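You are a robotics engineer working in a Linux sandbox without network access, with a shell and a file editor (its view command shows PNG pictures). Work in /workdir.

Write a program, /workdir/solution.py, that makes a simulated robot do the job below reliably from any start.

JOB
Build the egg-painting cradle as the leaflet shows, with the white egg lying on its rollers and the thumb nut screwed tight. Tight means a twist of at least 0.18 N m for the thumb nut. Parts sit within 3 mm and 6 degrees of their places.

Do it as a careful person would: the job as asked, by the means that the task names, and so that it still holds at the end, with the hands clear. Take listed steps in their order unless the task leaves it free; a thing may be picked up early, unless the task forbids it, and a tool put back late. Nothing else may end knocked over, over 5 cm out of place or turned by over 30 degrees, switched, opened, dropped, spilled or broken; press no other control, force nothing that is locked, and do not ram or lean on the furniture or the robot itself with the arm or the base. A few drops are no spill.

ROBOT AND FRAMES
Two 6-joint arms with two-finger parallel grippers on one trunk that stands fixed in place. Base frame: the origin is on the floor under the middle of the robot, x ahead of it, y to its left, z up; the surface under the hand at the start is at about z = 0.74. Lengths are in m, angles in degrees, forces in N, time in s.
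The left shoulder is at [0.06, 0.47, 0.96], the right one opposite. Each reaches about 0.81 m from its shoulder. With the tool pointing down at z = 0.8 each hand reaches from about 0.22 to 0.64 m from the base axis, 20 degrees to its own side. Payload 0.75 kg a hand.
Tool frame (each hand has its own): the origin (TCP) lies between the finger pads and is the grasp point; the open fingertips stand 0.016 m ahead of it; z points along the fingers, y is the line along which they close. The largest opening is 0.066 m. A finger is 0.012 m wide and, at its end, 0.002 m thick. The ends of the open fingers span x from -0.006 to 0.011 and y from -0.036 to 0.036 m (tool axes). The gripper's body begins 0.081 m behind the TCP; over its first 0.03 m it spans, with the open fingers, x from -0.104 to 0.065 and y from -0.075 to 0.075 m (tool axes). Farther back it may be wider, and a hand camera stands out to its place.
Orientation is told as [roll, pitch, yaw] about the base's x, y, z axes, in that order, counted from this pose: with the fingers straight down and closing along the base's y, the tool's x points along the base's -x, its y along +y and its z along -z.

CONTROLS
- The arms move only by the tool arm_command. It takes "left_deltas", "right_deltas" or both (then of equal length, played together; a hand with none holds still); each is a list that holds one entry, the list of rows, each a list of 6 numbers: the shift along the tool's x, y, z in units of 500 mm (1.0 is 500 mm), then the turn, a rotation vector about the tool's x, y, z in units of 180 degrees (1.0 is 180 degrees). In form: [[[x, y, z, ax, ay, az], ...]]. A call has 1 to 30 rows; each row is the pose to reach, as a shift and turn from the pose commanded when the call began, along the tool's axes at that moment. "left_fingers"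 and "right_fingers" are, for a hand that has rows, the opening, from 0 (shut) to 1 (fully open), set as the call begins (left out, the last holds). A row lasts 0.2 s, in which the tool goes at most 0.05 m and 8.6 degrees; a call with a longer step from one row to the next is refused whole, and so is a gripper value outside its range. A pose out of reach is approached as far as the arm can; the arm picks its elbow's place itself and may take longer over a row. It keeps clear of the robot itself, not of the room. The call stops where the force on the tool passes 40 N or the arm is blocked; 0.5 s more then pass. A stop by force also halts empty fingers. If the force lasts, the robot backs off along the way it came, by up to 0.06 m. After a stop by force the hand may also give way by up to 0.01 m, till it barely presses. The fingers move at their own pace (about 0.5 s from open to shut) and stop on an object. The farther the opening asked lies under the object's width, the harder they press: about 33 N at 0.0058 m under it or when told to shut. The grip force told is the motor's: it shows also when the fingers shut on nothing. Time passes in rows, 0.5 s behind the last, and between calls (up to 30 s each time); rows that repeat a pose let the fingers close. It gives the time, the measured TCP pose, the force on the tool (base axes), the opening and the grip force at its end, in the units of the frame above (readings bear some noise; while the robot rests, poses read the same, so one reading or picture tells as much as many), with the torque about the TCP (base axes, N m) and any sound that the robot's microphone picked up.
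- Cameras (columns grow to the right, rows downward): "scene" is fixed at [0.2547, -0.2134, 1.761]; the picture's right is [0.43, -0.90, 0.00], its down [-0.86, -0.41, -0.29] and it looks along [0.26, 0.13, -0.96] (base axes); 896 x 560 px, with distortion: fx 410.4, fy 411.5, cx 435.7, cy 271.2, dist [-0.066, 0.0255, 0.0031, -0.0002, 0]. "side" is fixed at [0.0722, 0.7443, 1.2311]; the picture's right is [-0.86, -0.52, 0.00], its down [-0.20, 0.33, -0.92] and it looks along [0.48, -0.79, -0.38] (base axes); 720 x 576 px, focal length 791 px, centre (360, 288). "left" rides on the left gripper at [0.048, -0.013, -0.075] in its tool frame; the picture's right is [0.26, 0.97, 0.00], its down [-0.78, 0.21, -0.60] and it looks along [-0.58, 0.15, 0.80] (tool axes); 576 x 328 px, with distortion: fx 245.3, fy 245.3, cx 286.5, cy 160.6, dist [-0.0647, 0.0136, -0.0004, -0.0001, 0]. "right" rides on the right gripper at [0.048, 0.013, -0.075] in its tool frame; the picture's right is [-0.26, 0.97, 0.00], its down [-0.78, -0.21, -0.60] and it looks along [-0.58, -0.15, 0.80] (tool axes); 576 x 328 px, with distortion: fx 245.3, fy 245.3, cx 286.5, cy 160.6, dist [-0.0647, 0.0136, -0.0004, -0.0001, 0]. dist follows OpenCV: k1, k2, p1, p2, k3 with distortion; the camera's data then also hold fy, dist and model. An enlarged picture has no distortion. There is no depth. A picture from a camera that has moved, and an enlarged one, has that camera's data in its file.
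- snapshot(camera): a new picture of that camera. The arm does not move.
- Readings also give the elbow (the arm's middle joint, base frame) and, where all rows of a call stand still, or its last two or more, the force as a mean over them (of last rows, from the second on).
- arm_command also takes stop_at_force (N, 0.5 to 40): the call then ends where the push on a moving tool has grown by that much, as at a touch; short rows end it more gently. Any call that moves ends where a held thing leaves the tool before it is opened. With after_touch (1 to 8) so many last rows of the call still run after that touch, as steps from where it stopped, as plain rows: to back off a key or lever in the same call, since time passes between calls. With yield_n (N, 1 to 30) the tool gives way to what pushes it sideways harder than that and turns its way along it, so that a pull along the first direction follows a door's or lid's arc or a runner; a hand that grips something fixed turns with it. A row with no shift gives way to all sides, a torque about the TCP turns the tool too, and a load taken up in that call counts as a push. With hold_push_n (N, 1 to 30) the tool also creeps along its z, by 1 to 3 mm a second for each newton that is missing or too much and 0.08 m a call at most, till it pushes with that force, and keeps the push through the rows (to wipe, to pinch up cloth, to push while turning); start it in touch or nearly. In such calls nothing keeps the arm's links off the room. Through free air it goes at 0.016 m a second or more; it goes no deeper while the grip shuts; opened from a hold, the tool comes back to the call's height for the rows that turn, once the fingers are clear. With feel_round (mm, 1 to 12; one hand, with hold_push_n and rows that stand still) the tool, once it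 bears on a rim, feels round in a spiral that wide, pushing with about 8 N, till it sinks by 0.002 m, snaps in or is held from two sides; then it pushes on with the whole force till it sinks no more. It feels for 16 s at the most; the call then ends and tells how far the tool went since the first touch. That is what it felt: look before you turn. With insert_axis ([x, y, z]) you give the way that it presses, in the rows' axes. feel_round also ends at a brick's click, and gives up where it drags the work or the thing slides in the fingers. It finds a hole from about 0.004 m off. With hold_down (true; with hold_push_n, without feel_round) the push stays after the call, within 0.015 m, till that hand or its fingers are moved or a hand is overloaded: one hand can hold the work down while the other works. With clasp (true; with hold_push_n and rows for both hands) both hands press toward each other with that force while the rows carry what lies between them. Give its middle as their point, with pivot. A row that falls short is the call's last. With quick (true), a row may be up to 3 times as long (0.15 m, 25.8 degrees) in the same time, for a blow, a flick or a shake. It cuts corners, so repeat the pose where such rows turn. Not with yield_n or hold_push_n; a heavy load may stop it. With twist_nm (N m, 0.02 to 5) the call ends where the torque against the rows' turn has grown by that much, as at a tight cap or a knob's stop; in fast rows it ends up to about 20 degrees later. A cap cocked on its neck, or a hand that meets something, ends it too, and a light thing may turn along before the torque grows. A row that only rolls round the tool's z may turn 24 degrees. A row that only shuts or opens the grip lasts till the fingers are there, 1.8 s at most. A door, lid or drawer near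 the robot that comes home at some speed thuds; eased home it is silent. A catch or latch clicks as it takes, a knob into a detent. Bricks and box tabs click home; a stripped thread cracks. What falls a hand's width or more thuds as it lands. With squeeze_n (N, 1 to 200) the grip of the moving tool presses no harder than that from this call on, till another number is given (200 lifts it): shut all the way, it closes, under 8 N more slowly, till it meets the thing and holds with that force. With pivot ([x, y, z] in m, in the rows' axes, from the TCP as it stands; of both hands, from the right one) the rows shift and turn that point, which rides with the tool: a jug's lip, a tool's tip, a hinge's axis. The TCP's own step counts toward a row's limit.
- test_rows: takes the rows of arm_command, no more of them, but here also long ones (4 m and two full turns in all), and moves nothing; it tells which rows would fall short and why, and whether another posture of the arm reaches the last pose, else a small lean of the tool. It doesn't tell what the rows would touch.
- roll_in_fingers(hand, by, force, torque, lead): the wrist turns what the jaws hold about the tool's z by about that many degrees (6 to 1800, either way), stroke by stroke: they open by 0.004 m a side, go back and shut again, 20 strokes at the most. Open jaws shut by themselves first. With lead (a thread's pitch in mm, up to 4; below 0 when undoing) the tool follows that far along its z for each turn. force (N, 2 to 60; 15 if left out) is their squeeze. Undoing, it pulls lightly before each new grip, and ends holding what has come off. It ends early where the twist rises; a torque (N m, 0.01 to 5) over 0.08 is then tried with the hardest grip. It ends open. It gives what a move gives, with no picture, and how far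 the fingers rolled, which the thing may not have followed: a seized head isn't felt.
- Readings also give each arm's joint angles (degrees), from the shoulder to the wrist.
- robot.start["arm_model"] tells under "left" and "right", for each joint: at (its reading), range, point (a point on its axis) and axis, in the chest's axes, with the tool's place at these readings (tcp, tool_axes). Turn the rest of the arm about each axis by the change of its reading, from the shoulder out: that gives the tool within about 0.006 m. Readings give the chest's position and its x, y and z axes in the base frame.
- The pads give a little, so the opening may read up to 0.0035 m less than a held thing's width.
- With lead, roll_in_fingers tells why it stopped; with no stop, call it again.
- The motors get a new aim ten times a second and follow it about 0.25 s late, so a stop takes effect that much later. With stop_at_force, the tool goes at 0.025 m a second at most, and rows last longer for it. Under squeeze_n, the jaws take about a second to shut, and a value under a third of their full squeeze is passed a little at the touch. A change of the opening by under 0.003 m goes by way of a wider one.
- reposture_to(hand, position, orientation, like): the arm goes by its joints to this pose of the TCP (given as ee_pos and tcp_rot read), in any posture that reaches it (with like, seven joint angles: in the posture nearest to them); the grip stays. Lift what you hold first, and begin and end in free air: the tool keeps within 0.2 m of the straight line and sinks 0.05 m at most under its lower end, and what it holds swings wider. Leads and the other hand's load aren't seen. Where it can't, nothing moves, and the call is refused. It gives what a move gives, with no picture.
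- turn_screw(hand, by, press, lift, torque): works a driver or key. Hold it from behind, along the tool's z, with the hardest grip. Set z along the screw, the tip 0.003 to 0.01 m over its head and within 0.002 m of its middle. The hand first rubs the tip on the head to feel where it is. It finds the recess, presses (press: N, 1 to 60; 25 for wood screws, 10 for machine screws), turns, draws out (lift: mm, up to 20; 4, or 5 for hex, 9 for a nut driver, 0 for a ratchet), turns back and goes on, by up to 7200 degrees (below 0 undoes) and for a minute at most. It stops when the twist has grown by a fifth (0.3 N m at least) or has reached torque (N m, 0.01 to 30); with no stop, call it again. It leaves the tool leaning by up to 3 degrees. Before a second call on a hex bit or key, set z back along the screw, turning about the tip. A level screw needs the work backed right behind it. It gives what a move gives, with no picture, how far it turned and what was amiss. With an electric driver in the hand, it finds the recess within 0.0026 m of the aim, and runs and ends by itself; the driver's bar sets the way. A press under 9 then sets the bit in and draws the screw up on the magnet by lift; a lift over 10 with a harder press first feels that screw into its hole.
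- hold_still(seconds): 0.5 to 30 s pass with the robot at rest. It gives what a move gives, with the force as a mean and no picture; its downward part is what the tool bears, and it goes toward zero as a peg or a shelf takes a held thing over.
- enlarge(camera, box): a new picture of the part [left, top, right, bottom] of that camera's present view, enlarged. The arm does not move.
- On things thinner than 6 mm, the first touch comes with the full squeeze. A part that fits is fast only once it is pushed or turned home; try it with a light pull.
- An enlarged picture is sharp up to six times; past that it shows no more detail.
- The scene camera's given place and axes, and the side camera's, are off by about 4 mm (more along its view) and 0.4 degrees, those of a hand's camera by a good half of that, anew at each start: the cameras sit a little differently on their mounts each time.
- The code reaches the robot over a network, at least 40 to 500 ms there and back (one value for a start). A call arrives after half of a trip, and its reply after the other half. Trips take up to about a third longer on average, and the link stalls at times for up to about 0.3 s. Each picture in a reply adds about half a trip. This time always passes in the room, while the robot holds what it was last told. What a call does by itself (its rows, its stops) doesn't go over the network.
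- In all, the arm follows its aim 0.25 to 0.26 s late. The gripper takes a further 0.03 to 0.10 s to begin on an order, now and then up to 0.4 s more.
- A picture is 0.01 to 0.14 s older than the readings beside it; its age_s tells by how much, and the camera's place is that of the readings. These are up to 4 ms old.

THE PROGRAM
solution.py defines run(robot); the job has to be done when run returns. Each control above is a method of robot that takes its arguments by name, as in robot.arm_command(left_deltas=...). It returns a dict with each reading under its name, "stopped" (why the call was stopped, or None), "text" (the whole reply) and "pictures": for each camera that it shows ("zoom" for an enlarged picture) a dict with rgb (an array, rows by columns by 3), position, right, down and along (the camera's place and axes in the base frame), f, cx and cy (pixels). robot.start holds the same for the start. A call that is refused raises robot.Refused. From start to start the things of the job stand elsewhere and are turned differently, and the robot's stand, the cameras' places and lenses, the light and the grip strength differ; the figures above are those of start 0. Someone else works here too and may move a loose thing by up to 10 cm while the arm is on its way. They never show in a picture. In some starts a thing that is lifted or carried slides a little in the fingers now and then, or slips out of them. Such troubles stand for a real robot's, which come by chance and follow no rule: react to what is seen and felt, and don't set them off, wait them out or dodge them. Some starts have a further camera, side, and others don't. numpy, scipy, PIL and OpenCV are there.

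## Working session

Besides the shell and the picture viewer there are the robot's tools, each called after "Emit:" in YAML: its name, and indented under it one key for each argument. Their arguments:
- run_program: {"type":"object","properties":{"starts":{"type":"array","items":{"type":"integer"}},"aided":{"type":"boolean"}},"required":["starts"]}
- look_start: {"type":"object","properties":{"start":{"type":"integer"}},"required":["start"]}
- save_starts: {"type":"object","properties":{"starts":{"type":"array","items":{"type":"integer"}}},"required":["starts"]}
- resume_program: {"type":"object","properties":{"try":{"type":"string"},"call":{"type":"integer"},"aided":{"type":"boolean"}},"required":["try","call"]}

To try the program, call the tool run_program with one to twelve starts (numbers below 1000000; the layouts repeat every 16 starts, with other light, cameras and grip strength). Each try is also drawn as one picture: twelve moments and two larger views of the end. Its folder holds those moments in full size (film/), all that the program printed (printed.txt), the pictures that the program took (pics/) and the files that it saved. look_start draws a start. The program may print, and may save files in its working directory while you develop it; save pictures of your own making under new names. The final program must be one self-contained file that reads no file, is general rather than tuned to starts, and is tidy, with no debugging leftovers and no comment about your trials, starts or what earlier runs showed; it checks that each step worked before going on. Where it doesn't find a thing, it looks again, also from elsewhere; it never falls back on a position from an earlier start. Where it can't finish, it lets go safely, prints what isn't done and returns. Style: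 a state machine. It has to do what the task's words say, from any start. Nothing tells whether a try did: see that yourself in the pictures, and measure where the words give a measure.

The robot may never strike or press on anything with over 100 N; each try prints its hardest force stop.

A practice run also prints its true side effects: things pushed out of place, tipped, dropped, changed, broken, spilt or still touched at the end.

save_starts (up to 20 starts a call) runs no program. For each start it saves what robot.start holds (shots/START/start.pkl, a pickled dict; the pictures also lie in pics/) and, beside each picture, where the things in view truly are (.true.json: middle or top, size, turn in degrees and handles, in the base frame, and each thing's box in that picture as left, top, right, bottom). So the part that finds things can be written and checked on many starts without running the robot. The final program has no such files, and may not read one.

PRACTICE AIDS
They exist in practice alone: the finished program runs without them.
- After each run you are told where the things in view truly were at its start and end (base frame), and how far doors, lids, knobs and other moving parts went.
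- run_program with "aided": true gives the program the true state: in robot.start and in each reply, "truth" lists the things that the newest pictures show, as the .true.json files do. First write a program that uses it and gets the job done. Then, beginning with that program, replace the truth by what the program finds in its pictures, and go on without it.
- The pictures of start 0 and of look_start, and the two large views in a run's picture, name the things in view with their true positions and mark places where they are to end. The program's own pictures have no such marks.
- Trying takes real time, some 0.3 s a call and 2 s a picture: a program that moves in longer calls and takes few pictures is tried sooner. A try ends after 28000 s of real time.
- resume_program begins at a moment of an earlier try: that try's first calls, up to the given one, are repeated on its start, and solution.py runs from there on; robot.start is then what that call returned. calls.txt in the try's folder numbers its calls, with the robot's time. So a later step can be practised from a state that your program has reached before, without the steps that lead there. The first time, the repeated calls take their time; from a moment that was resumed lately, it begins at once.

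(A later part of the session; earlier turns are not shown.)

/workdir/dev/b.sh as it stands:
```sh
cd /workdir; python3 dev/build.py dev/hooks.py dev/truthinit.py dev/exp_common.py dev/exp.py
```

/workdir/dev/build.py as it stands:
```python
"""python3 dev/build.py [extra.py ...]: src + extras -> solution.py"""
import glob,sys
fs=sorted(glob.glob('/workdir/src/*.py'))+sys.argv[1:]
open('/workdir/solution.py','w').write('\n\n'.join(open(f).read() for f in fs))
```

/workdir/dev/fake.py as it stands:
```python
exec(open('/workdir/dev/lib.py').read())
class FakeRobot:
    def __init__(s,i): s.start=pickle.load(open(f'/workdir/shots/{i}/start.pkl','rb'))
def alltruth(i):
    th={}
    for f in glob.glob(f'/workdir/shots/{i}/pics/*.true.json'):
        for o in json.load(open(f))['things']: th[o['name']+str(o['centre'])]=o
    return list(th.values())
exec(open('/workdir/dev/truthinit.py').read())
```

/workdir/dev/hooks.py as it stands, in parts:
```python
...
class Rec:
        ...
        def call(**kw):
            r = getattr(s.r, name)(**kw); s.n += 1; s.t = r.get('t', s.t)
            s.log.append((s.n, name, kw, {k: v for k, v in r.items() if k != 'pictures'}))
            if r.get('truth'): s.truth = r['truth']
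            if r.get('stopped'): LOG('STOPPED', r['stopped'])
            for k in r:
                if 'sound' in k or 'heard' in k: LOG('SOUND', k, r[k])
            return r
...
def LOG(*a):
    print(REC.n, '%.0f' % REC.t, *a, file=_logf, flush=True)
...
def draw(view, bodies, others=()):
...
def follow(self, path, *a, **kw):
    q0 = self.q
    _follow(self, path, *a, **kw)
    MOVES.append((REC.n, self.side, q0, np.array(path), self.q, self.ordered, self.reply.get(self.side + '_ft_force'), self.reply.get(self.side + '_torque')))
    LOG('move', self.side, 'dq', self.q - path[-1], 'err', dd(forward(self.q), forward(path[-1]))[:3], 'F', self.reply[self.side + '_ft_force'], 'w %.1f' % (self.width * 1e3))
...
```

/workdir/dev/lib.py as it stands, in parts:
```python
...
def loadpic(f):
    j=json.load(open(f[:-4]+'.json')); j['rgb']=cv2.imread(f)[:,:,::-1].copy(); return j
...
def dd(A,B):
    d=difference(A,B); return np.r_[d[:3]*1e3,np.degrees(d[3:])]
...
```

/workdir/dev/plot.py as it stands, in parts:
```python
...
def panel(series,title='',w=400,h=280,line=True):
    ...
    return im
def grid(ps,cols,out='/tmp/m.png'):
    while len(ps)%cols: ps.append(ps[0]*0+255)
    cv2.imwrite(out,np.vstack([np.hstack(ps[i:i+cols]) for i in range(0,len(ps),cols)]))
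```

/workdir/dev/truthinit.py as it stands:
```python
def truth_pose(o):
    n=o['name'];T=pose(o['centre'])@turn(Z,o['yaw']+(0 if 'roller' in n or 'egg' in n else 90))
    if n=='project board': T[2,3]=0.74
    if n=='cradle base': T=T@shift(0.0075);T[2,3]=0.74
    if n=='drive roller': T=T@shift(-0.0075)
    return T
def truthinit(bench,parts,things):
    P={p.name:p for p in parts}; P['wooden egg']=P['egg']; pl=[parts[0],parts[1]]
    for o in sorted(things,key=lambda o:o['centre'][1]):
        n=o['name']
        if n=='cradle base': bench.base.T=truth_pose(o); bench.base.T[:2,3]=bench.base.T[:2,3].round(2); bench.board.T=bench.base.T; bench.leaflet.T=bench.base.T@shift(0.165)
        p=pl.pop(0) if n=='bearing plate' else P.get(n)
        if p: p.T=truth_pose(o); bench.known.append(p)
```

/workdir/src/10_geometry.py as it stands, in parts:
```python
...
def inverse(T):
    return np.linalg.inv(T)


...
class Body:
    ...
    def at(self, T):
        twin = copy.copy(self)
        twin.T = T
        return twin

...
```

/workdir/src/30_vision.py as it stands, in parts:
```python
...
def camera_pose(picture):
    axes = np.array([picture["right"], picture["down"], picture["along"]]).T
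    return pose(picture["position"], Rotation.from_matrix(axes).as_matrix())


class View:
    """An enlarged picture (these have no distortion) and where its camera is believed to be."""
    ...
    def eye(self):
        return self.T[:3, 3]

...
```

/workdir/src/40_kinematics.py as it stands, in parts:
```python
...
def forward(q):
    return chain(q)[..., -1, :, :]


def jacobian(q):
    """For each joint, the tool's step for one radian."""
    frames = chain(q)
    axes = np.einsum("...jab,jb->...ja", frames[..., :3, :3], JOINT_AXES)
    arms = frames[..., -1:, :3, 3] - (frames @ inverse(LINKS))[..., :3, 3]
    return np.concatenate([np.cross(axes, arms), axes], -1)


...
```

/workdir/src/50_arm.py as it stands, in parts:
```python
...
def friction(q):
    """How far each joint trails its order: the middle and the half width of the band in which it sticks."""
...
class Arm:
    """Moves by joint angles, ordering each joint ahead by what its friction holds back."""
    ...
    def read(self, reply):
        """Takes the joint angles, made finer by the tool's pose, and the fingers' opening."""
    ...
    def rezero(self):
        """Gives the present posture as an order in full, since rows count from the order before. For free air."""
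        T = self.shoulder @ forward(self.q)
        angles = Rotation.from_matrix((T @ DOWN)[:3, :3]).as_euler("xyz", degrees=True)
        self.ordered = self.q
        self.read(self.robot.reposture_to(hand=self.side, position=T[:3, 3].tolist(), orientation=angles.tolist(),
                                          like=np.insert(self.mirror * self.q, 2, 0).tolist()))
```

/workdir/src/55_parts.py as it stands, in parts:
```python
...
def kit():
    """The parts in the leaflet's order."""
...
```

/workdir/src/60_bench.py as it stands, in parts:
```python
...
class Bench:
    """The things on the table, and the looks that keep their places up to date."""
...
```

```bash
cd /workdir; cat > dev/ov.py <<'E'
"""python3 dev/ov.py RUNDIR call... : overlays of the looks that ended at these calls (or plain pictures)"""
exec(open('/workdir/dev/fake.py').read())
import os
d=sys.argv[1]; d=d if '/' in d else '/workdir/runs/'+d.replace('_','_start')
log,LOOKS,MOVES=pickle.load(open(d+'/log.pkl','rb'))
r=FakeRobot(0); a=Arm(r,'left'); b=Bench(r,[a]); B={x.name:x for x in kit()+[b.table,b.board,b.base,b.leaflet,a.palm,a.finger]}
H=int(os.environ.get('H',400)); ims=[]
for n in map(int,sys.argv[2:]):
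    L=[l for l in LOOKS if l[0]==n]
    if not L:
        im=cv2.imread(glob.glob(d+'/pics/%03d_*.png'%n)[0]); ims.append(cv2.resize(im,None,fx=H/im.shape[0],fy=H/im.shape[0],interpolation=cv2.INTER_AREA)); continue
    _,tag,vs,bs,os_=L[-1]
    for k,T in vs:
        p=loadpic(d+'/pics/%03d_zoom.png'%k); v=View(p,T)
        ims.append(draw(v,[B[n].at(T) for n,T in bs],[B[n].at(T) for n,T in os_ if n in B],H/p['rgb'].shape[0])[:H])
W=int(os.environ.get('W',1560)); rows=[[]]
for im in ims:
    if sum(i.shape[1] for i in rows[-1])+im.shape[1]>W: rows.append([])
    rows[-1].append(cv2.resize(im,(im.shape[1],H)))
rows=[np.hstack(r) for r in rows if r]; W=max(r.shape[1] for r in rows)
cv2.imwrite('/tmp/m.png',np.vstack([np.pad(r,((0,0),(0,W-r.shape[1]),(0,0))) for r in rows]))
E
cut -c1-200 runs/011_start0/log.txt | sed 's/  */ /g'; tail -32 runs/011_start8/log.txt | sed 's/  */ /g'| cut -c1-170
```

```text
1 6 move left dq [ 0.76 -0.41 0.14 -1.41 -0.29 0.81] err [ 0.46 -1.42 1.19] F [0.8, -1.0, 1.4] w 66.0
4 14 move right dq [-1.21 -0.04 0.29 1.54 -0.1 -1.48] err [-0.73 0.26 -1.36] F [2.8, -1.2, 0.0] w 66.0
8 15 scene [ 2.58 2.04 1.16 0.15 -0.08 0.02] 0.9045788185948969
10 24 move left dq [ 0.15 -0.32 0.03 -0.01 0.35 0.21] err [-0.13 1.62 2.24] F [-3.4, 2.4, -0.8] w 66.0
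11 24 look left hand [ 2.93 -3.06 -3.68 -0.11 -0.65 -1.64] board 0.91 base 0.94 [ 0.65 -0.74 -0.34]
13 32 move left dq [-0.02 -0.27 0. -0.09 0.07 0.3 ] err [-0.41 -0.2 2.52] F [-4.5, 6.4, -2.2] w 66.0
14 32 look left hand [-3.34 2.29 -1.17 0.08 -0.16 0.01] board 0.96 base 0.92 [-0.26 0.48 0.27]
15 38 move left dq [-0.04 0.19 -0.19 0.07 0.11 0.08] err [ 0.25 -0.61 -0.73] F [2.6, -1.1, -0.1] w 66.0
16 38 look left hand [-2.33 -3.01 2.03 0.03 -0.37 0.06] board 0.98 base 0.94 [-0.96 -0.09 -0.23]
17 44 move left dq [-0.1 -0.12 -0.04 -0.08 -0.08 0.11] err [ 0.28 -0.72 1.12] F [3.1, -0.4, -1.3] w 66.0
18 44 look left hand [-0.89 -0.72 -0.74 0.06 0.15 0.03] board 0.98 base 0.90 [0.99 0.15 0.06]
19 50 move left dq [-0.01 -0.36 0.18 -0.16 0.04 -0.28] err [-0.48 -0.39 2.77] F [-8.3, 2.0, -1.2] w 66.0
20 50 look left hand [-0.12 0.38 -0.66 0. 0.22 -0.05] board 0.95 base 0.86 [-0.48 -0.81 0.33]
22 61 move left dq [ 0.04 -0.35 -0.2 -0.03 -0.03 -0.03] err [ 0.7 -0.33 4.61] F [4.8, -6.9, 2.7] w 66.0
23 61 look left hand [-0.38 -2.34 -1.6 0.3 -0.18 -0.08] board 0.93 base 0.95 [-0.33 0.95 -0.21]
24 67 move left dq [-0.12 0.3 -0.18 0.24 -0.09 0.03] err [ 0.61 -1.13 -1.38] F [4.3, -3.1, 0.0] w 66.0
25 67 look left hand [ 0.24 -2.1 0.13 0.11 0.13 0.19] board 0.97 base 0.97 [ 0.62 -0.35 0.33]
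28 82 move left dq [-0.07 0.11 -0.03 -0.02 -0.25 0.26] err [ 1.19 0.01 -0.21] F [1.1, 0.5, 0.6] w 66.0
28 82 CHECKPOINT 
28 82 plan left plate 0.04834611394647609 left [-24.38 51.19 61.49 4.98 58.97 -28.16] [-42.08 60.85 41.1 7.15 71.42 -45.74]
30 92 move left dq [ 0.06 0.14 -0.19 0.18 0.19 -0.01] err [ 0.47 1.11 -0.46] F [6.3, -2.6, 0.1] w 22.1
33 92 look left hand [ 0.5 0.38 0.55 0.19 -0.07 -0.05] board 0.97 base 0.95 [-0.15 0.34 -0.15] left plate 0.96 [-0.48 -0.32 0.98 0.01 0.26 0.02]
34 95 move left dq [-0.01 0.17 -0.01 -0.17 -0.04 -0.13] err [-0.53 -0.47 -1.66] F [-2.8, 1.3, -1.4] w 22.1
35 96 move left dq [-0.01 -0.03 0.17 0.03 0.13 0.13] err [-1.19 0.52 -0.69] F [0.5, -0.7, -1.4] w 22.1
36 97 move left dq [-0.01 -0.02 -0.38 -0.01 0.21 -0.09] err [ 1.22 -0.68 2.16] F [-1.3, 0.1, -1.3] w 22.1
37 99 move left dq [ 0. -0.04 0.06 -0.01 -0.07 0.3 ] err [ 0.02 -0.02 0.14] F [6.4, -2.6, -1.3] w 22.1
38 100 grip 0.0068 33.7 [ 0.37 0.79 0.12 0.14 -0.14 0.21]
39 102 move left dq [-0.02 -0.37 0.18 -0.05 -0.04 -0.11] err [-0.01 -0.36 2.75] F [-1.3, 0.7, -1.5] w 6.8
42 102 look left hand [-0.02 0.34 -0.55 -0.08 0.02 -0.04] board 0.98 base 0.96 [ 0.01 0.11 -0.01] left plate 0.92 [ 0.59 -0.91 0.06 -0.13 -0.68 -0.63]
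43 107 move left dq [ 0.01 0.16 -0.13 0.09 0.19 0.19] err [-0.06 0.67 -1.01] F [-0.6, -0.2, -0.8] w 6.8
44 107 sidepic
47 107 look left hand [-0.26 0.06 -0.3 -0.03 -0.04 -0.04] board 0.87 base 0.82 [-0.02 -0.05 0.05] left plate 0.70 [-1.69 -0.57 -1.3 0.89 -0.46 0.11]
47 107 off [-1.72 0.21 32.68 1.14 -0.35 -0.11] {'name': 'bearing plate', 'centre': [0.524, 0.081, 0.811], 'size': [0.008, 0.064, 0.058], 'yaw': -89.0, 'tilt': 1, 'foot_top_z': [0.782, 0.841]}
48 110 move left dq [ 0. 0.36 -0.54 -0.04 0.51 -0.03] err [-0.28 0.21 -1.02] F [-2.8, 4.0, -0.9] w 6.8
49 111 move left dq [-0. -0.12 0.52 0.04 -0.4 0.18] err [-0.37 0.41 -1.46] F [11.6, -9.9, 2.7] w 6.8
50 112 move left dq [ 0.03 0.11 -0.24 -0.21 0.26 0.06] err [-0.38 -0.19 0.02] F [-3.1, 2.1, -2.3] w 6.8
53 112 look left hand [-0.19 0.39 0.04 0.01 0.02 0. ] board 0.86 base 0.79 [-0.02 -0. 0.01] left plate 0.86 [ 0.07 0.45 -0.94 -0.27 0.17 -0.15]
53 112 off [-0.32 0.25 17.09 -0.34 0.4 -0.14] {'name': 'bearing plate', 'centre': [0.525, 0.081, 0.797], 'size': [0.008, 0.064, 0.058], 'yaw': -89.0, 'tilt': 1, 'foot_top_z': [0.767, 0.826]}
54 112 sidepic
54 112 CHECKPOINT 
55 115 move left dq [-0.03 -0.02 0.12 -0.22 -0.12 0.26] err [-0.76 -0.79 -0.46] F [-7.2, 5.8, -2.3] w 6.8
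55 115 at 15 [-0.8 -0.81 14.55 -0.14 0.13 -0.26]
56 116 move left dq [-0.01 -0.07 0.27 -0.13 -0.38 0.17] err [-0.13 -0.62 -0.65] F [-1.6, 1.7, -1.2] w 6.8
56 116 at 13 [-0.13 -0.65 12.36 -0.2 -0.04 -0.19]
57 118 move left dq [-0.02 -0.1 -0.04 -0.15 0.09 0.19] err [-0.33 -0.6 1.24] F [7.9, -7.8, -0.2] w 6.8
57 118 at 11 [-0.35 -0.62 12.25 -0.12 0.05 -0.18]
58 119 move left dq [-0.03 -0.22 0.45 -0.14 -0.38 0.13] err [-0.6 -0.62 -0.03] F [-1.2, 0.5, -1.2] w 6.8
58 119 at 9 [-0.61 -0.65 8.98 -0.19 -0.02 -0.18]
59 120 move left dq [-0.05 -0.16 0.26 -0.07 -0.22 0.19] err [-0.43 -0.59 0.35] F [9.0, -8.4, 1.1] w 6.8
59 120 at 6 [-0.44 -0.6 6.35 -0.1 -0.05 -0.25]
60 122 move left dq [-0.03 -0.38 0.26 0.02 -0.49 0.12] err [ 0.97 -1.27 2.72] F [4.0, -3.8, 0.1] w 6.8
60 122 at 3 [ 1.05 -1.34 5.74 -0.37 -0.45 -0.2 ]
61 123 move left dq [-0.02 -0.27 -0.46 -0.09 0.36 0.29] err [ 0.88 -1.4 5.25] F [-7.9, 8.2, 0.4] w 6.8
61 123 at 0 [ 0.91 -1.45 5.27 -0.26 -0.23 -0.26]
62 125 move left dq [-0.09 -0.62 -0.23 0.12 0.28 0.2 ] err [ 1.04 -1.66 7.76] F [-7.1, 5.4, 4.3] w 6.8
62 125 at -3 [ 1.12 -1.71 4.77 -0.26 -0.51 -0.29]
65 125 look left hand [-0.1 0.12 -0.29 0.03 -0.03 -0.04] board 0.76 base 0.78 [ 1.54 -0.73 0.13] left plate 0.91 [ 0.38 1.06 -2.41 0.21 0.22 0.58]
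65 125 off [ 0.07 0.12 2.35 -0.04 -0.29 0.16] {'name': 'bearing plate', 'centre': [0.527, 0.079, 0.784], 'size': [0.008, 0.064, 0.058], 'yaw': -89.0, 'tilt': 0, 'foot_top_z': [0.755, 0.813]}
66 125 sidepic
68 129 move left dq [ 0.01 -0.2 0.02 -0.21 -0.02 0.17] err [-0.13 -0.72 1.87] F [4.5, -4.4, 1.4] w 15.8
71 129 look left hand [ 0.03 -0.21 -0.13 0.02 0.02 -0.16] board 0.79 base 0.77 [ 0.11 0.06 -0.13] left plate 0.95 [ 0.22 0.44 -1.69 -0.22 0.57 -0.01]
71 129 off [ 0.07 0.46 0.66 -0.27 0.28 0.29] {'name': 'bearing plate', 'centre': [0.527, 0.079, 0.784], 'size': [0.008, 0.064, 0.058], 'yaw': -89.0, 'tilt': 0, 'foot_top_z': [0.755, 0.813]}
42 131 sidepic
45 131 look left hand [ 2.3 -0.96 0.95 -0.1 0.16 -0.09] board 0.99 base 0.97 [-0.03 -0.03 0.09] left plate 0.91 [ 2.67 -1.4 1.07 0.09 -0.53 0.49]
45 131 off [ 3.56 0.57 31.76 0.47 -0.27 0.33] {'name': 'bearing plate', 'centre': [0.477, 0.03, 0.815], 'size': [0.008, 0.064, 0.058], 'yaw': -90.0, 'tilt': 0, 'foot_top_
46 136 move left dq [-0.09 -0.57 0.31 -0.1 -0.49 -0.14] err [ 0.13 -2.23 4.44] F [5.4, -7.0, 1.0] w 6.8
47 137 move left dq [-0.02 -0.23 -0.09 0.1 0.28 0.02] err [0.15 0.11 2.88] F [0.2, 0.4, -0.8] w 6.8
48 139 move left dq [-0.06 -0.2 0.64 0.1 -0.31 -0.11] err [-1. 0.71 -1.3 ] F [-4.9, 6.9, -1.5] w 6.8
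51 139 look left hand [ 2.51 -0.76 0.7 -0.09 0.02 -0.03] board 0.99 base 0.97 [0.01 0.01 0.01] left plate 0.92 [ 2.37 -0.78 0.67 0.04 0.27 0.02]
51 139 off [ 1.37 -0.03 17.38 0.19 0.29 0.01] {'name': 'bearing plate', 'centre': [0.475, 0.03, 0.801], 'size': [0.008, 0.064, 0.058], 'yaw': -90.0, 'tilt': 1, 'foot_top_
52 139 sidepic
52 139 CHECKPOINT 
53 143 move left dq [-0.12 -0.36 0.87 0.16 -0.57 -0.38] err [-1.26 0.11 -0.78] F [2.1, -4.3, -1.2] w 6.8
53 143 at 15 [-1.22 0.16 14.2 -0. -0.14 0.15]
54 145 move left dq [-0.13 -0.15 0.69 0.18 -0.4 -0.32] err [-1.45 0.33 -1.96] F [8.4, -11.0, 0.3] w 6.8
54 145 at 13 [-1.42 0.42 11.03 0.16 -0.04 0.11]
55 147 move left dq [-0.09 -0.31 0.37 -0. -0.17 -0.28] err [-0.88 -0.46 1.25] F [5.2, -6.4, -0.6] w 6.8
55 147 at 11 [-0.87 -0.48 12.23 -0.13 -0.06 0.16]
56 148 move left dq [-0.07 0.23 -0.92 0.15 0.21 0.07] err [ 1.62 -2.25 2.62] F [7.8, -9.9, 3.0] w 6.8
56 148 at 9 [ 1.72 -2.31 11.56 -0.25 -0.42 -0.15]
57 150 move left dq [-0.03 -0.46 -0.27 0.05 0.14 -0.17] err [ 1.18 -1.59 6.35] F [-8.6, 9.7, -1.1] w 6.8
57 150 at 6 [ 1.24 -1.71 12.29 -0.44 -0.42 0.14]
58 152 move left dq [ 0.08 -0.92 -0.42 0.03 0.61 0.35] err [ 2.24 -0.97 11.83] F [-1.1, 1.0, 0.7] w 6.8
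58 152 at 3 [ 2.27 -1.16 14.77 -0.47 -0.5 -0.2 ]
59 154 move left dq [ 0.07 -1.05 -0.04 0.22 0.14 0.11] err [ 2.77 -1.04 11.45] F [-2.0, 2.9, 1.0] w 6.8
59 154 at 0 [ 2.88 -1.21 11.36 -0.56 -0.78 -0.08]
60 156 move left dq [ 0.04 -1.53 0.34 0.27 -0.37 0.02] err [ 3.52 -2.26 14.7 ] F [-6.0, 6.4, 6.6] w 6.8
60 156 at -3 [ 3.72 -2.51 11.57 -1.02 -1.2 -0.09]
63 156 look left hand [ 2.59 -0.45 0.24 -0.1 0.06 -0.02] board 0.98 base 0.97 [ 0.18 -0.19 -0.1 ] left plate 0.89 [ 2.59 -0.28 0.57 0.99 0.66 -0.11]
63 156 off [ 6.05 -2.62 12.13 -0.03 -0.54 -0.1 ] {'name': 'bearing plate', 'centre': [0.48, 0.027, 0.795], 'size': [0.008, 0.064, 0.058], 'yaw': -90.0, 'tilt': 0, 'foot_t
64 156 sidepic
66 162 move left dq [ 0.05 -0.37 0.28 -0.08 -0.35 0.04] err [ 0.61 -0.5 2.41] F [-2.2, 4.1, -1.6] w 15.8
69 162 look left hand [ 2.75 -0.79 0.33 -0.06 0.13 -0.13] board 0.99 base 0.97 [ 0. -0.02 -0.01] left plate 0.92 [ 0.23 -0.15 0.25 0. -0.03 -0.07]
69 162 off [ 6.26 -2.76 12.39 -0.02 -0.57 -0.16] {'name': 'bearing plate', 'centre': [0.481, 0.027, 0.795], 'size': [0.008, 0.064, 0.058], 'yaw': -90.0, 'tilt': 0, 'foot_
```

```bash
cd /workdir && export OPENBLAS_NUM_THREADS=1 && cat dev/plot.py && cat > /tmp/t3.py <<'E'
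exec(open('/workdir/dev/lib.py').read())
sys.path.insert(0,'dev'); from plot import *
Xs=[];Ys=[]
for d in('011_start0','011_start8'):
    log,LOOKS,MOVES=pickle.load(open(f'runs/{d}/log.pkl','rb'))
    for n,side,q0,path,q,o,F,M in MOVES[2:]:
        Xs.append(o-q-friction(q)[0]);Ys.append(-jacobian(q)@np.r_[F,M])
Xs=np.array(Xs);Ys=np.array(Ys)
for j in range(6):
    k=np.polyfit(Xs[:,j],Ys[:,j],1); print(j,k,np.corrcoef(Xs[:,j],Ys[:,j])[0,1].round(2),Xs[:,j].std().round(2),Ys[:,j].std().round(2))
print(log[50][3].keys()); print(log[48][3]['text'][:1200])
E
python3 /tmp/t3.py; python3 dev/ov.py 011_0 53 44 54 66
```

```text
import numpy as np,cv2
COL=[(200,0,0),(0,0,220),(0,150,0),(0,140,220),(160,0,160),(0,0,0)]
def panel(series,title='',w=400,h=280,line=True):
    im=np.full((h,w,3),255,np.uint8)
    X=np.concatenate([s[0] for s in series]);Y=np.concatenate([s[1] for s in series])
    x0,x1,y0,y1=X.min(),X.max()+1e-9,Y.min(),Y.max()+1e-9
    for (x,y),c in zip(series,COL):
        P=np.c_[45+(np.array(x)-x0)/(x1-x0)*(w-55),h-20-(np.array(y)-y0)/(y1-y0)*(h-40)].astype(np.int32)
        if line: cv2.polylines(im,[P],False,c,1,cv2.LINE_AA)
        for p in P: cv2.circle(im,tuple(map(int,p)),2,c,-1)
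    for t,p in [(title,(50,12)),('%.2f'%y1,(0,24)),('%.2f'%y0,(0,h-20)),('%.2f'%x0,(40,h-4)),('%.2f'%x1,(w-50,h-4))]: cv2.putText(im,t,p,0,0.4,(0,0,0),1)
    return im
def grid(ps,cols,out='/tmp/m.png'):
    while len(ps)%cols: ps.append(ps[0]*0+255)
    cv2.imwrite(out,np.vstack([np.hstack(ps[i:i+cols]) for i in range(0,len(ps),cols)]))
0 [1.32 0.03] 0.22 0.08 0.45
1 [ 0.68 -0.08] 0.18 0.36 1.38
2 [-0.55  0.23] -0.1 0.34 1.82
3 [-0.    0.01] -0.01 0.14 0.11
4 [1.52 0.15] 0.32 0.26 1.25
5 [0.05 0.  ] 0.34 0.19 0.03
dict_keys(['stopped', 'text', '4.44 times; it has an f, cx and cy of its own', 'truth'])
0.92 times; it has an f, cx and cy of its ownTraceback (most recent call last):
  File "/workdir/dev/ov.py", line 14, in <module>
    p=loadpic(d+'/pics/%03d_zoom.png'%k); v=View(p,T)
  File "<string>", line 5, in loadpic
FileNotFoundError: [Errno 2] No such file or directory: '/workdir/runs/011_start0/pics/051_zoom.json'
```

View /tmp/m.png

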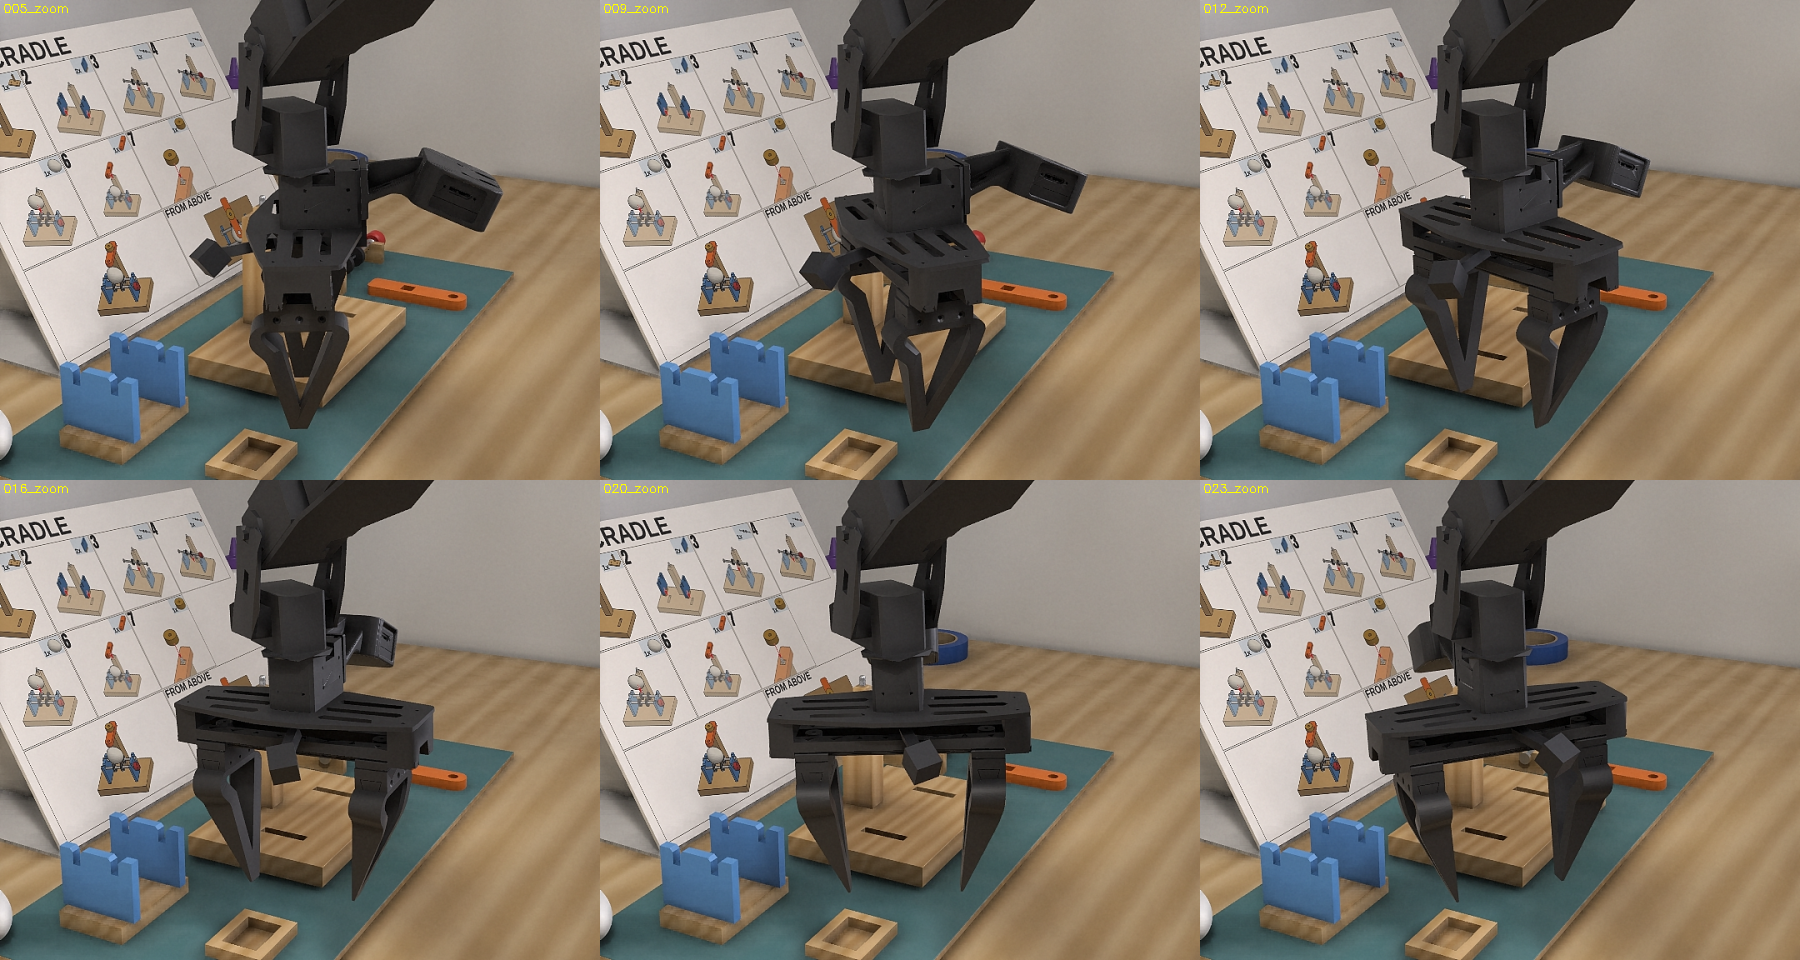

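```bash
cd /workdir && export OPENBLAS_NUM_THREADS=1 && ls runs/011_start0/pics | tr '\n' ' '; cat > /tmp/t3.py <<'E'
exec(open('/workdir/dev/lib.py').read())
sys.path.insert(0,'dev'); from plot import *
D=[];E=[];F_=[]
for d in('011_start0','011_start8'):
    log,LOOKS,MOVES=pickle.load(open(f'runs/{d}/log.pkl','rb'))
    for n,side,q0,path,q,o,F,M in MOVES[2:-6]:
        p=np.vstack([q0,path]); D.append(p[-1]-p[-2]);E.append(q-p[-1])
        if n>33: print(n,D[-1],E[-1],(-jacobian(q)[:,:3]@F)[:3],M)
D=np.array(D);E=np.array(E)
grid([panel([(np.clip(D[:,j],-2,2),E[:,j])],str(j),line=False) for j in range(6)],3)
E
python3 /tmp/t3.py | sed 's/  */ /g'
```

```text
000_left.json 000_left.png 000_right.json 000_right.png 000_scene.json 000_scene.png 000_side.json 000_side.png 008_zoom.json 008_zoom.png 009_zoom.json 009_zoom.png 010_zoom.json 010_zoom.png 014_zoom.json 014_zoom.png 018_zoom.json 018_zoom.png 021_zoom.json 021_zoom.png 024_zoom.json 024_zoom.png 027_zoom.json 027_zoom.png 031_zoom.json 031_zoom.png 034_zoom.json 034_zoom.png 043_zoom.json 043_zoom.png 044_zoom.json 044_zoom.png 045_zoom.json 045_zoom.png 054_zoom.json 054_zoom.png 055_zoom.json 055_zoom.png 056_zoom.json 056_zoom.png 059_zoom.json 059_zoom.png 060_zoom.json 060_zoom.png 061_zoom.json 061_zoom.png 062_zoom.json 062_zoom.png 066_zoom.json 066_zoom.png 067_zoom.json 067_zoom.png 068_zoom.json 068_zoom.png 070_zoom.json 070_zoom.png 080_zoom.json 080_zoom.png 081_zoom.json 081_zoom.png 082_zoom.json 082_zoom.png 083_zoom.json 083_zoom.png 087_zoom.json 087_zoom.png 088_zoom.json 088_zoom.png 089_zoom.json 089_zoom.png 34 [-0.01 0.8 0.13 -0.14 -0.91 -0.04] [-0.01 0.17 -0.01 -0.17 -0.04 -0.13] [-0.06 -1.33 -1.39] [-0.16, -0.17, 0.02]
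35 [ 0.02 0.23 0.04 0.19 -0.39 0.1 ] [-0.01 -0.03 0.17 0.03 0.13 0.13] [ 0.26 -0.68 -0.19] [0.09, 0.07, 0.01]
36 [ 0.01 0.03 -0.17 -0.03 -0.13 -0.13] [-0.01 -0.02 -0.38 -0.01 0.21 -0.09] [ 0.24 -0.96 -0.78] [-0.1, -0.17, -0.01]
37 [ 0.01 0.02 0.38 0.01 -0.21 0.09] [ 0. -0.04 0.06 -0.01 -0.07 0.3 ] [-0.06 0.43 1.76] [0.04, 0.18, 0.02]
39 [ 0. -0.61 -0.33 -0.04 0.94 0.09] [-0.02 -0.37 0.18 -0.05 -0.04 -0.11] [-0.08 -1.07 -0.9 ] [0.0, -0.1, 0.0]
43 [0. 6. 0. 0. 0. 0.] [ 0.01 0.16 -0.13 0.09 0.19 0.19] [ 0.33 -0.53 -0.33] [-0.02, 0.04, 0.0]
48 [ 0.24 0.38 0.66 -0.54 -1.3 0.14] [ 0. 0.36 -0.54 -0.04 0.51 -0.03] [-0.79 -1.25 -1.46] [-0.04, 0.03, 0.01]
49 [-0. -0.36 0.54 0.04 -0.51 0.03] [-0. -0.12 0.52 0.04 -0.4 0.18] [0.14 3.89 4.66] [0.18, 0.18, 0.04]
50 [ 0. 0.12 -0.52 -0.04 0.4 -0.18] [ 0.03 0.11 -0.24 -0.21 0.26 0.06] [ 0.22 -1.94 -1.65] [0.01, 0.0, -0.01]
55 [-0.19 0.2 0.03 0.58 -0.28 -0.45] [-0.03 -0.02 0.12 -0.22 -0.12 0.26] [ 0.09 -2.77 -3.03] [-0.13, -0.24, -0.03]
56 [ 0.03 0.15 0.01 0.23 -0.14 -0.28] [-0.01 -0.07 0.27 -0.13 -0.38 0.17] [-0.17 -1.08 -0.96] [-0.1, -0.2, 0.0]
57 [ 0.01 0.21 -0.15 0.14 0.13 -0.2 ] [-0.02 -0.1 -0.04 -0.15 0.09 0.19] [0.58 1.56 2.71] [0.19, 0.13, 0.0]
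34 [-0.02 0.97 0.01 0.07 -0.9 -0.04] [-0.09 0.12 0.35 0.07 0.11 0.1 ] [ 0.48 -0.25 0.14] [0.08, 0.07, 0.01]
35 [ 0.1 0.3 -0.32 -0.04 -0.56 -0.16] [ 0.01 -0.07 0.12 -0.03 -0.12 -0.03] [0.02 0.48 2.23] [0.08, 0.15, 0.04]
37 [ 0. -0.68 -0.28 -0.07 0.95 0.13] [-0.04 -0. 0.02 0.04 -0.08 -0.19] [0.7 1.15 2.23] [0.16, 0.1, 0.03]
41 [0. 6. 0. 0. 0. 0.] [ 0.16 0.49 -0.15 0.02 0.09 0.24] [-0.33 -1.6 -1.64] [-0.16, -0.08, -0.06]
46 [-0.06 -0.08 1.47 -0.22 -1.49 -0.04] [-0.09 -0.57 0.31 -0.1 -0.49 -0.14] [0.47 1.86 2.51] [0.1, 0.13, 0.02]
47 [ 0.09 0.57 -0.31 0.1 0.49 0.14] [-0.02 -0.23 -0.09 0.1 0.28 0.02] [-0.25 -0.51 -0.3 ] [-0.19, -0.03, -0.01]
48 [ 0.02 0.23 0.09 -0.1 -0.28 -0.02] [-0.06 -0.2 0.64 0.1 -0.31 -0.11] [-0.66 -2.15 -2.6 ] [-0.14, -0.12, -0.01]
53 [-0.14 -0.62 1.71 0.17 -1.4 -0.33] [-0.12 -0.36 0.87 0.16 -0.57 -0.38] [ 0.83 -0.03 0.8 ] [0.03, -0.05, -0.01]
54 [ 0.12 0.5 -0.76 -0.15 0.32 0.34] [-0.13 -0.15 0.69 0.18 -0.4 -0.32] [0.78 2.29 3.63] [0.13, 0.07, 0.05]
55 [ 0.13 0.29 -0.58 -0.17 0.15 0.29] [-0.09 -0.31 0.37 -0. -0.17 -0.28] [0.31 0.88 1.91] [0.07, 0.09, 0.02]
```

View /tmp/m.png

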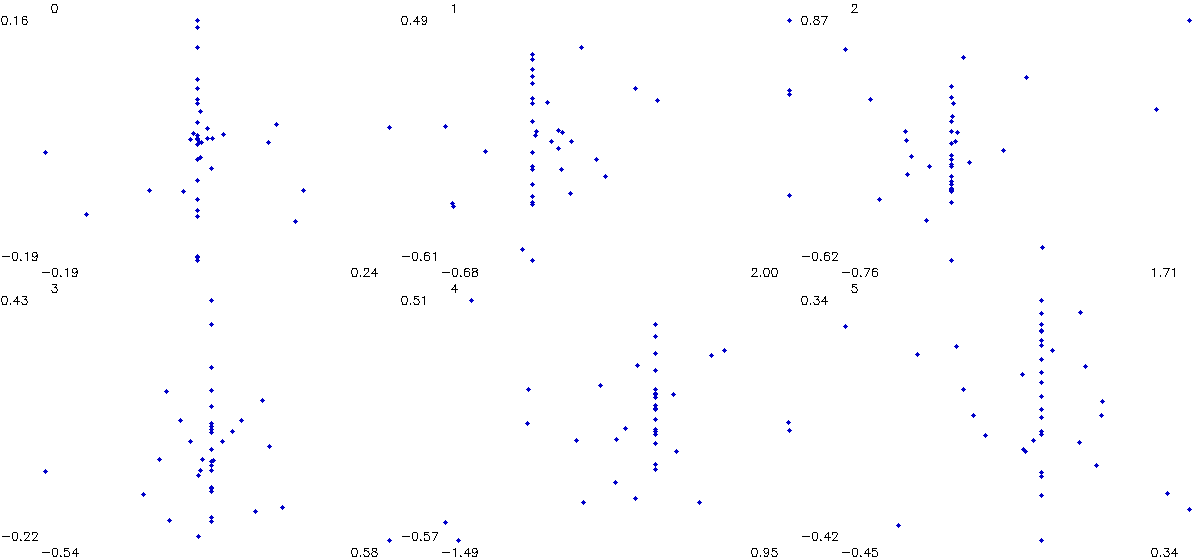

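```bash
cd /workdir && head -12 runs/011_start0/calls.txt; cp dev/exp.py dev/exp_plate.py; cat > dev/exp.py <<'E'
def main(robot):
    global REC
    REC = robot = Rec(robot)
    a = Arm(robot, 'right')
    q = np.array([40, 50, 41, 0, 70, 0.])
    a.follow([q]); a.rezero(); a.follow([q + 1]); 
    def tq():
        F = a.reply.get('right_mean force', a.reply['right_ft_force']); return np.r_[(-jacobian(a.q)[:3, :3] @ F), a.reply['right_torque']]
    def raw(rows, tag):
        a.read(robot.arm_command(right_deltas=[[[float(v) for v in r] for r in rows]])); LOG(tag, a.q - q - 1, tq())
    z = np.zeros(6); e = np.eye(6)
    for i in range(4): raw([z] * 3, 'zero')
    for d in (0.01, 0.1, 0.3):
        for i in range(6): raw([e[0] * d * (1 if i < 3 else -1) / 500] * 3, 'x %g' % d)
    for d in (0.3, 1, 3, 8):
        for i in range(5): raw([e[2] * d / 500, z, z, z], 'back %g' % d)
    for i in range(4): raw([z] * 3, 'zero')
E
sh dev/b.sh
```

```text
1 5.8 s arm_command
2 6.5 s reposture_to
3 13.1 s arm_command
4 13.9 s arm_command
5 14.6 s reposture_to
6 14.7 s enlarge
7 14.8 s enlarge
8 14.9 s enlarge
9 22.2 s arm_command
10 24.1 s arm_command
11 24.2 s enlarge
12 31.1 s arm_command
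```

Emit:
run_program:
  starts: [0]
  aided: true

```text
start 0: the program ran to its end; ended at 65 s after 49 calls; force stops 0; side effects: none; picture: runs/012_start0/film.png
truly, at the start (base frame, m): bearing plate middle [0.59, 0.245, 0.777], turned -90.0 degrees; bearing plate middle [0.59, 0.185, 0.777], turned -90.0 degrees; plain roller middle [0.625, -0.16, 0.763], turned -90.0 degrees; drive roller middle [0.578, -0.286, 0.751], turned -171.0 degrees; wooden egg middle [0.508, 0.274, 0.768], turned -43.0 degrees; pen guide middle [0.485, -0.13, 0.751], turned -90.0 degrees; thumb nut middle [0.361, -0.219, 0.747], turned -100.0 degrees; cradle base middle [0.533, 0.03, 0.815], turned -90.0 degrees; project board middle [0.54, 0.03, 0.754], turned -90.0 degrees
truly, at the end (base frame, m): bearing plate middle [0.59, 0.245, 0.777], turned -90.0 degrees; bearing plate middle [0.59, 0.185, 0.777], turned -90.0 degrees; plain roller middle [0.625, -0.16, 0.763], turned -90.0 degrees; drive roller middle [0.578, -0.286, 0.751], turned -171.0 degrees; wooden egg middle [0.508, 0.274, 0.768], turned -43.0 degrees; pen guide middle [0.485, -0.13, 0.751], turned -90.0 degrees; thumb nut middle [0.361, -0.219, 0.747], turned -100.0 degrees; cradle base middle [0.533, 0.03, 0.815], turned -90.0 degrees; project board middle [0.54, 0.03, 0.754], turned -90.0 degrees; egg cradle leaflet middle [0.804, -0.046, 0.873], turned -85.0 degrees
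```

```bash
cd /workdir && cat runs/012_start0/log.txt
```

```text
1 5 move right dq [-0.05 -0.57 -1.2   0.51  0.48 -0.11] err [ 1.43  2.64 13.46] F [5.5, 5.1, 0.5] w 66.0
3 7 move right dq [ 0.03 -0.02 -0.19 -0.15  0.31  0.05] err [-0.14 -0.37  1.02] F [1.0, 0.0, 0.6] w 66.0
4 8 zero [ 0.03 -0.06 -0.11 -0.2   0.16  0.01] [ 0.02  1.    1.6  -0.13  0.19 -0.01]
5 9 zero [ 0.05 -0.06 -0.11 -0.22  0.17  0.02] [-0.05  1.08  1.6  -0.1   0.18  0.02]
6 10 zero [ 0.05 -0.07 -0.11 -0.22  0.17  0.02] [-0.05  0.88  1.46 -0.09  0.25  0.  ]
7 12 zero [ 0.05 -0.07 -0.11 -0.22  0.17  0.02] [ 0.08  0.71  1.26 -0.08  0.17 -0.01]
8 13 x 0.01 [ 0.05 -0.08 -0.08 -0.22  0.12  0.02] [-0.02  0.58  1.07 -0.06  0.15  0.02]
9 14 x 0.01 [ 0.05 -0.08 -0.08 -0.22  0.12  0.02] [-0.01  0.48  0.97 -0.06  0.2   0.01]
10 15 x 0.01 [ 0.05 -0.12 -0.02 -0.22  0.07  0.02] [ 0.16  0.62  1.   -0.08  0.16 -0.02]
11 16 x 0.01 [ 0.05 -0.12 -0.02 -0.22  0.06  0.02] [-0.03  0.55  0.94 -0.05  0.13 -0.03]
12 17 x 0.01 [ 0.05 -0.12 -0.03 -0.22  0.07  0.02] [ 0.07  0.49  0.82 -0.05  0.14 -0.02]
13 19 x 0.01 [ 0.05 -0.12 -0.03 -0.22  0.07  0.02] [ 0.03  0.46  0.78 -0.02  0.13  0.05]
14 20 x 0.1 [ 0.05 -0.13 -0.03 -0.22  0.07  0.02] [ 0.02  0.3   0.63 -0.01  0.09  0.  ]
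15 21 x 0.1 [ 0.07 -0.15 -0.03 -0.21  0.08  0.03] [ 0.17  0.22  0.58 -0.08  0.1  -0.02]
16 22 x 0.1 [ 0.07 -0.16 -0.01 -0.21  0.06  0.03] [ 0.15  0.16  0.49 -0.02  0.1   0.02]
17 23 x 0.1 [ 0.07 -0.17 -0.01 -0.21  0.07  0.03] [0.18 0.22 0.55 0.   0.09 0.01]
18 24 x 0.1 [ 0.09 -0.19  0.02 -0.26  0.03  0.05] [ 0.07  0.09  0.43 -0.04  0.05  0.  ]
19 26 x 0.1 [ 0.09 -0.19  0.02 -0.26 -0.    0.05] [-0.09  0.25  0.46 -0.01  0.05  0.02]
20 27 x 0.3 [ 0.09 -0.2   0.02 -0.26  0.    0.05] [ 0.01 -0.09  0.27  0.02  0.07  0.  ]
21 28 x 0.3 [ 0.09 -0.22  0.09 -0.26 -0.03  0.05] [ 0.03  1.19  2.13 -0.12  0.17 -0.01]
22 29 x 0.3 [ 0.09 -0.22  0.21 -0.26 -0.08  0.05] [ 0.03  1.64  2.57 -0.12  0.15  0.05]
23 30 x 0.3 [ 0.09 -0.21  0.21 -0.26 -0.09  0.05] [-0.04  1.44  2.43 -0.14  0.17  0.  ]
24 31 x 0.3 [ 0.1  -0.23  0.28 -0.26 -0.12  0.05] [ 0.06  1.41  2.19 -0.1   0.14  0.01]
25 33 x 0.3 [ 0.1  -0.24  0.28 -0.26 -0.12  0.05] [-0.06 -0.58 -0.56  0.05  0.01 -0.01]
26 34 back 0.3 [ 0.1  -0.23  0.2  -0.26 -0.09  0.05] [-0.02 -0.71 -0.69 -0.02 -0.01  0.02]
27 35 back 0.3 [ 0.09 -0.26  0.22 -0.26 -0.12  0.05] [-0.21 -0.52 -0.5   0.01  0.01 -0.02]
28 37 back 0.3 [ 0.09 -0.25  0.19 -0.26 -0.14  0.05] [ 0.   -0.68 -0.55  0.03  0.03  0.01]
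29 38 back 0.3 [ 0.09 -0.26  0.18 -0.26 -0.14  0.05] [ 0.15 -0.37 -0.33  0.    0.01  0.  ]
30 39 back 0.3 [ 0.09 -0.27  0.17 -0.26 -0.14  0.05] [ 0.24 -0.35 -0.28  0.    0.02  0.04]
31 41 back 1 [ 0.09 -0.27  0.1  -0.26 -0.13  0.05] [-0.08 -1.59 -2.16  0.13 -0.08  0.02]
32 42 back 1 [ 0.09 -0.28 -0.   -0.26 -0.02  0.05] [ 0.03 -2.15 -2.8   0.15 -0.15 -0.01]
33 44 back 1 [ 0.1  -0.29 -0.01 -0.26 -0.02  0.05] [0.04 0.25 0.43 0.02 0.03 0.03]
34 45 back 1 [ 0.1  -0.3  -0.01 -0.26 -0.04  0.05] [ 0.05 -0.19  0.1  -0.01  0.01  0.06]
35 46 back 1 [ 0.11 -0.29 -0.01 -0.28 -0.02  0.11] [0.08 0.46 0.88 0.01 0.03 0.  ]
36 48 back 3 [ 0.11 -0.29 -0.01 -0.28 -0.02  0.11] [0.05 0.22 0.53 0.01 0.02 0.01]
37 49 back 3 [ 0.11 -0.3  -0.   -0.28 -0.04  0.11] [0.19 0.09 0.28 0.02 0.03 0.03]
38 50 back 3 [ 0.1  -0.3  -0.2  -0.28  0.1   0.11] [-0.14 -2.03 -2.83  0.15 -0.14  0.  ]
39 52 back 3 [ 0.1  -0.31 -0.2  -0.28  0.08  0.11] [-0.01  0.39  0.42 -0.06  0.05  0.04]
40 53 back 3 [ 0.1  -0.31 -0.2  -0.28  0.07  0.1 ] [-0.    0.21  0.43 -0.02  0.01 -0.04]
41 54 back 8 [ 0.09 -0.32 -0.11 -0.28 -0.13  0.1 ] [ 0.09  1.07  1.69 -0.01  0.06 -0.01]
42 56 back 8 [ 0.1  -0.29 -0.18 -0.28 -0.    0.1 ] [-0.1  -1.44 -1.95  0.12 -0.08 -0.02]
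43 57 back 8 [ 0.11 -0.28 -0.18 -0.28 -0.31  0.1 ] [ 0.21  0.55  0.84  0.09 -0.09  0.01]
44 58 back 8 [ 0.1  -0.3  -0.11 -0.28 -0.31  0.1 ] [ 0.03  0.59  0.88  0.09 -0.07  0.01]
45 60 back 8 [ 0.1  -0.29 -0.12 -0.28 -0.25  0.1 ] [-0.03 -0.05  0.08  0.1  -0.12 -0.02]
46 61 zero [ 0.1  -0.3  -0.11 -0.28 -0.24  0.1 ] [ 0.03 -0.05  0.15  0.12 -0.14 -0.02]
47 62 zero [ 0.1  -0.29 -0.1  -0.28 -0.21  0.1 ] [-0.02 -0.13  0.14  0.12 -0.14  0.03]
48 63 zero [ 0.1  -0.29 -0.1  -0.28 -0.21  0.1 ] [ 0.07 -0.2   0.06  0.09 -0.13 -0.01]
49 64 zero [ 0.1  -0.3  -0.09 -0.28 -0.2   0.1 ] [ 0.1  -0.18  0.03  0.09 -0.12  0.03]
```

```bash
cd /workdir && export OPENBLAS_NUM_THREADS=1 && cat > /tmp/t4.py <<'E'
exec(open('/workdir/dev/lib.py').read())
for d in('011_start0','011_start8'):
    log,LOOKS,MOVES=pickle.load(open(f'runs/{d}/log.pkl','rb'))
    class R: start=pickle.load(open(f'runs/{d}/start.pkl','rb'))
    a=Arm(R,'left'); print(a.lens[:3,3]*1e3)
    pics=sorted(glob.glob(f'runs/{d}/pics/*zoom.png')); k=0
    for n,name,kw,r in log:
        if name=='enlarge':
            if kw['camera']=='left' and kw['box'][2]==576 and kw['box'][0]==0:
                p=json.load(open(pics[k][:-3]+'json')); print(n,dd(inverse(a.shoulder@forward(a.q))@camera_pose(p),a.lens))
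            k+=1
        else: a.read(r)
print(log[55][3]['text'])
E
python3 /tmp/t4.py | sed 's/  */ /g'
```

```text
[ 47.73 -14.15 -74.97]
11 [-0.58 0.25 0.13 0.04 0.09 0.06]
14 [ 1.25 1.3 0.23 0.1 -0.13 0.04]
16 [ 0.5 1.96 0.92 0.16 -0.09 0.06]
18 [ 0.34 1.34 1.17 0.05 -0.1 0.05]
20 [-0.82 0.77 0.8 0.01 0.04 -0.05]
23 [ 0.29 2.69 -0.14 0.2 -0. 0.1 ]
25 [ 0.23 2.49 0.52 0.22 -0. 0.07]
31 [0.1 0.18 0.22 0.01 0.01 0.03]
40 [0.11 0.17 0.21 0.01 0. 0.09]
45 [ 0.17 0.35 -0.07 -0.02 -0.01 0.06]
51 [ 0.02 0.02 0.27 -0.02 0.02 0.02]
63 [-0.07 0. 0.17 -0.03 -0.02 0.07]
69 [ 0.1 0.08 0.21 -0.01 -0.01 0.06]
[ 46.23 -12.84 -74.74]
10 [ 0.38 1.12 0.22 0.01 -0.01 -0.01]
13 [ 1.86 -0.94 0.3 -0.06 0.03 -0.05]
15 [ 1.99 -0.88 0.2 -0.09 -0.05 -0.03]
18 [ 0.09 0.77 -0.54 -0.01 0.02 -0.02]
20 [ 1.65 1.59 -0.05 0. -0.08 0.01]
22 [ 2.42 0.76 0.45 -0.07 -0.04 -0. ]
24 [ 2.04 -0.43 0.87 -0.09 -0.08 -0.05]
31 [ 2.62 0.46 0.14 -0.24 -0.2 -0.15]
38 [ 2.84 0.29 0.04 -0.1 -0.03 0.02]
43 [ 2.61 0.5 -0.01 -0.06 -0.05 0.04]
49 [ 2.94 0.45 -0.17 -0.08 -0.06 0.02]
61 [ 2.66 0.37 0.6 -0.08 -0.07 -0.01]
67 [ 2.82 0.35 0.36 -0.06 -0.07 0.02]
t: 148.5
left_ee_pos: [0.4748, 0.0204, 0.8081]
left_tcp_rot: [-0.5, 11.7, 175.1]
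left_ft_force: [7.8, -9.9, 3.0]
left_torque: [-0.01, 0.12, -0.01]
left_width: 0.0068
left_grip_force: 23.0
left_joint angles: [50.1, 59.7, 0.0, 41.1, -9.2, 71.4, -132.4]
left_elbow: [0.2451, 0.2479, 1.0601]
right_ee_pos: [0.2948, -0.5551, 1.0385]
right_tcp_rot: [1.1, -6.5, -19.9]
right_ft_force: [0.5, 0.0, 0.4]
right_torque: [0.01, 0.03, 0.0]
right_width: 0.0659
right_grip_force: 0.1
right_joint angles: [-20.9, -24.9, 0.0, 118.8, 1.3, 79.7, -1.3]
right_elbow: [-0.0081, -0.4439, 1.2568]
left joints allow a turn about the tool's z of: [40.0, -300.0]
chest position: [-0.0001, 0.0, 0.96]
chest axes: [[1.0, 0.0, 0.0001], [0.0, 1.0, 0.0], [-0.0001, 0.0, 1.0]]
```

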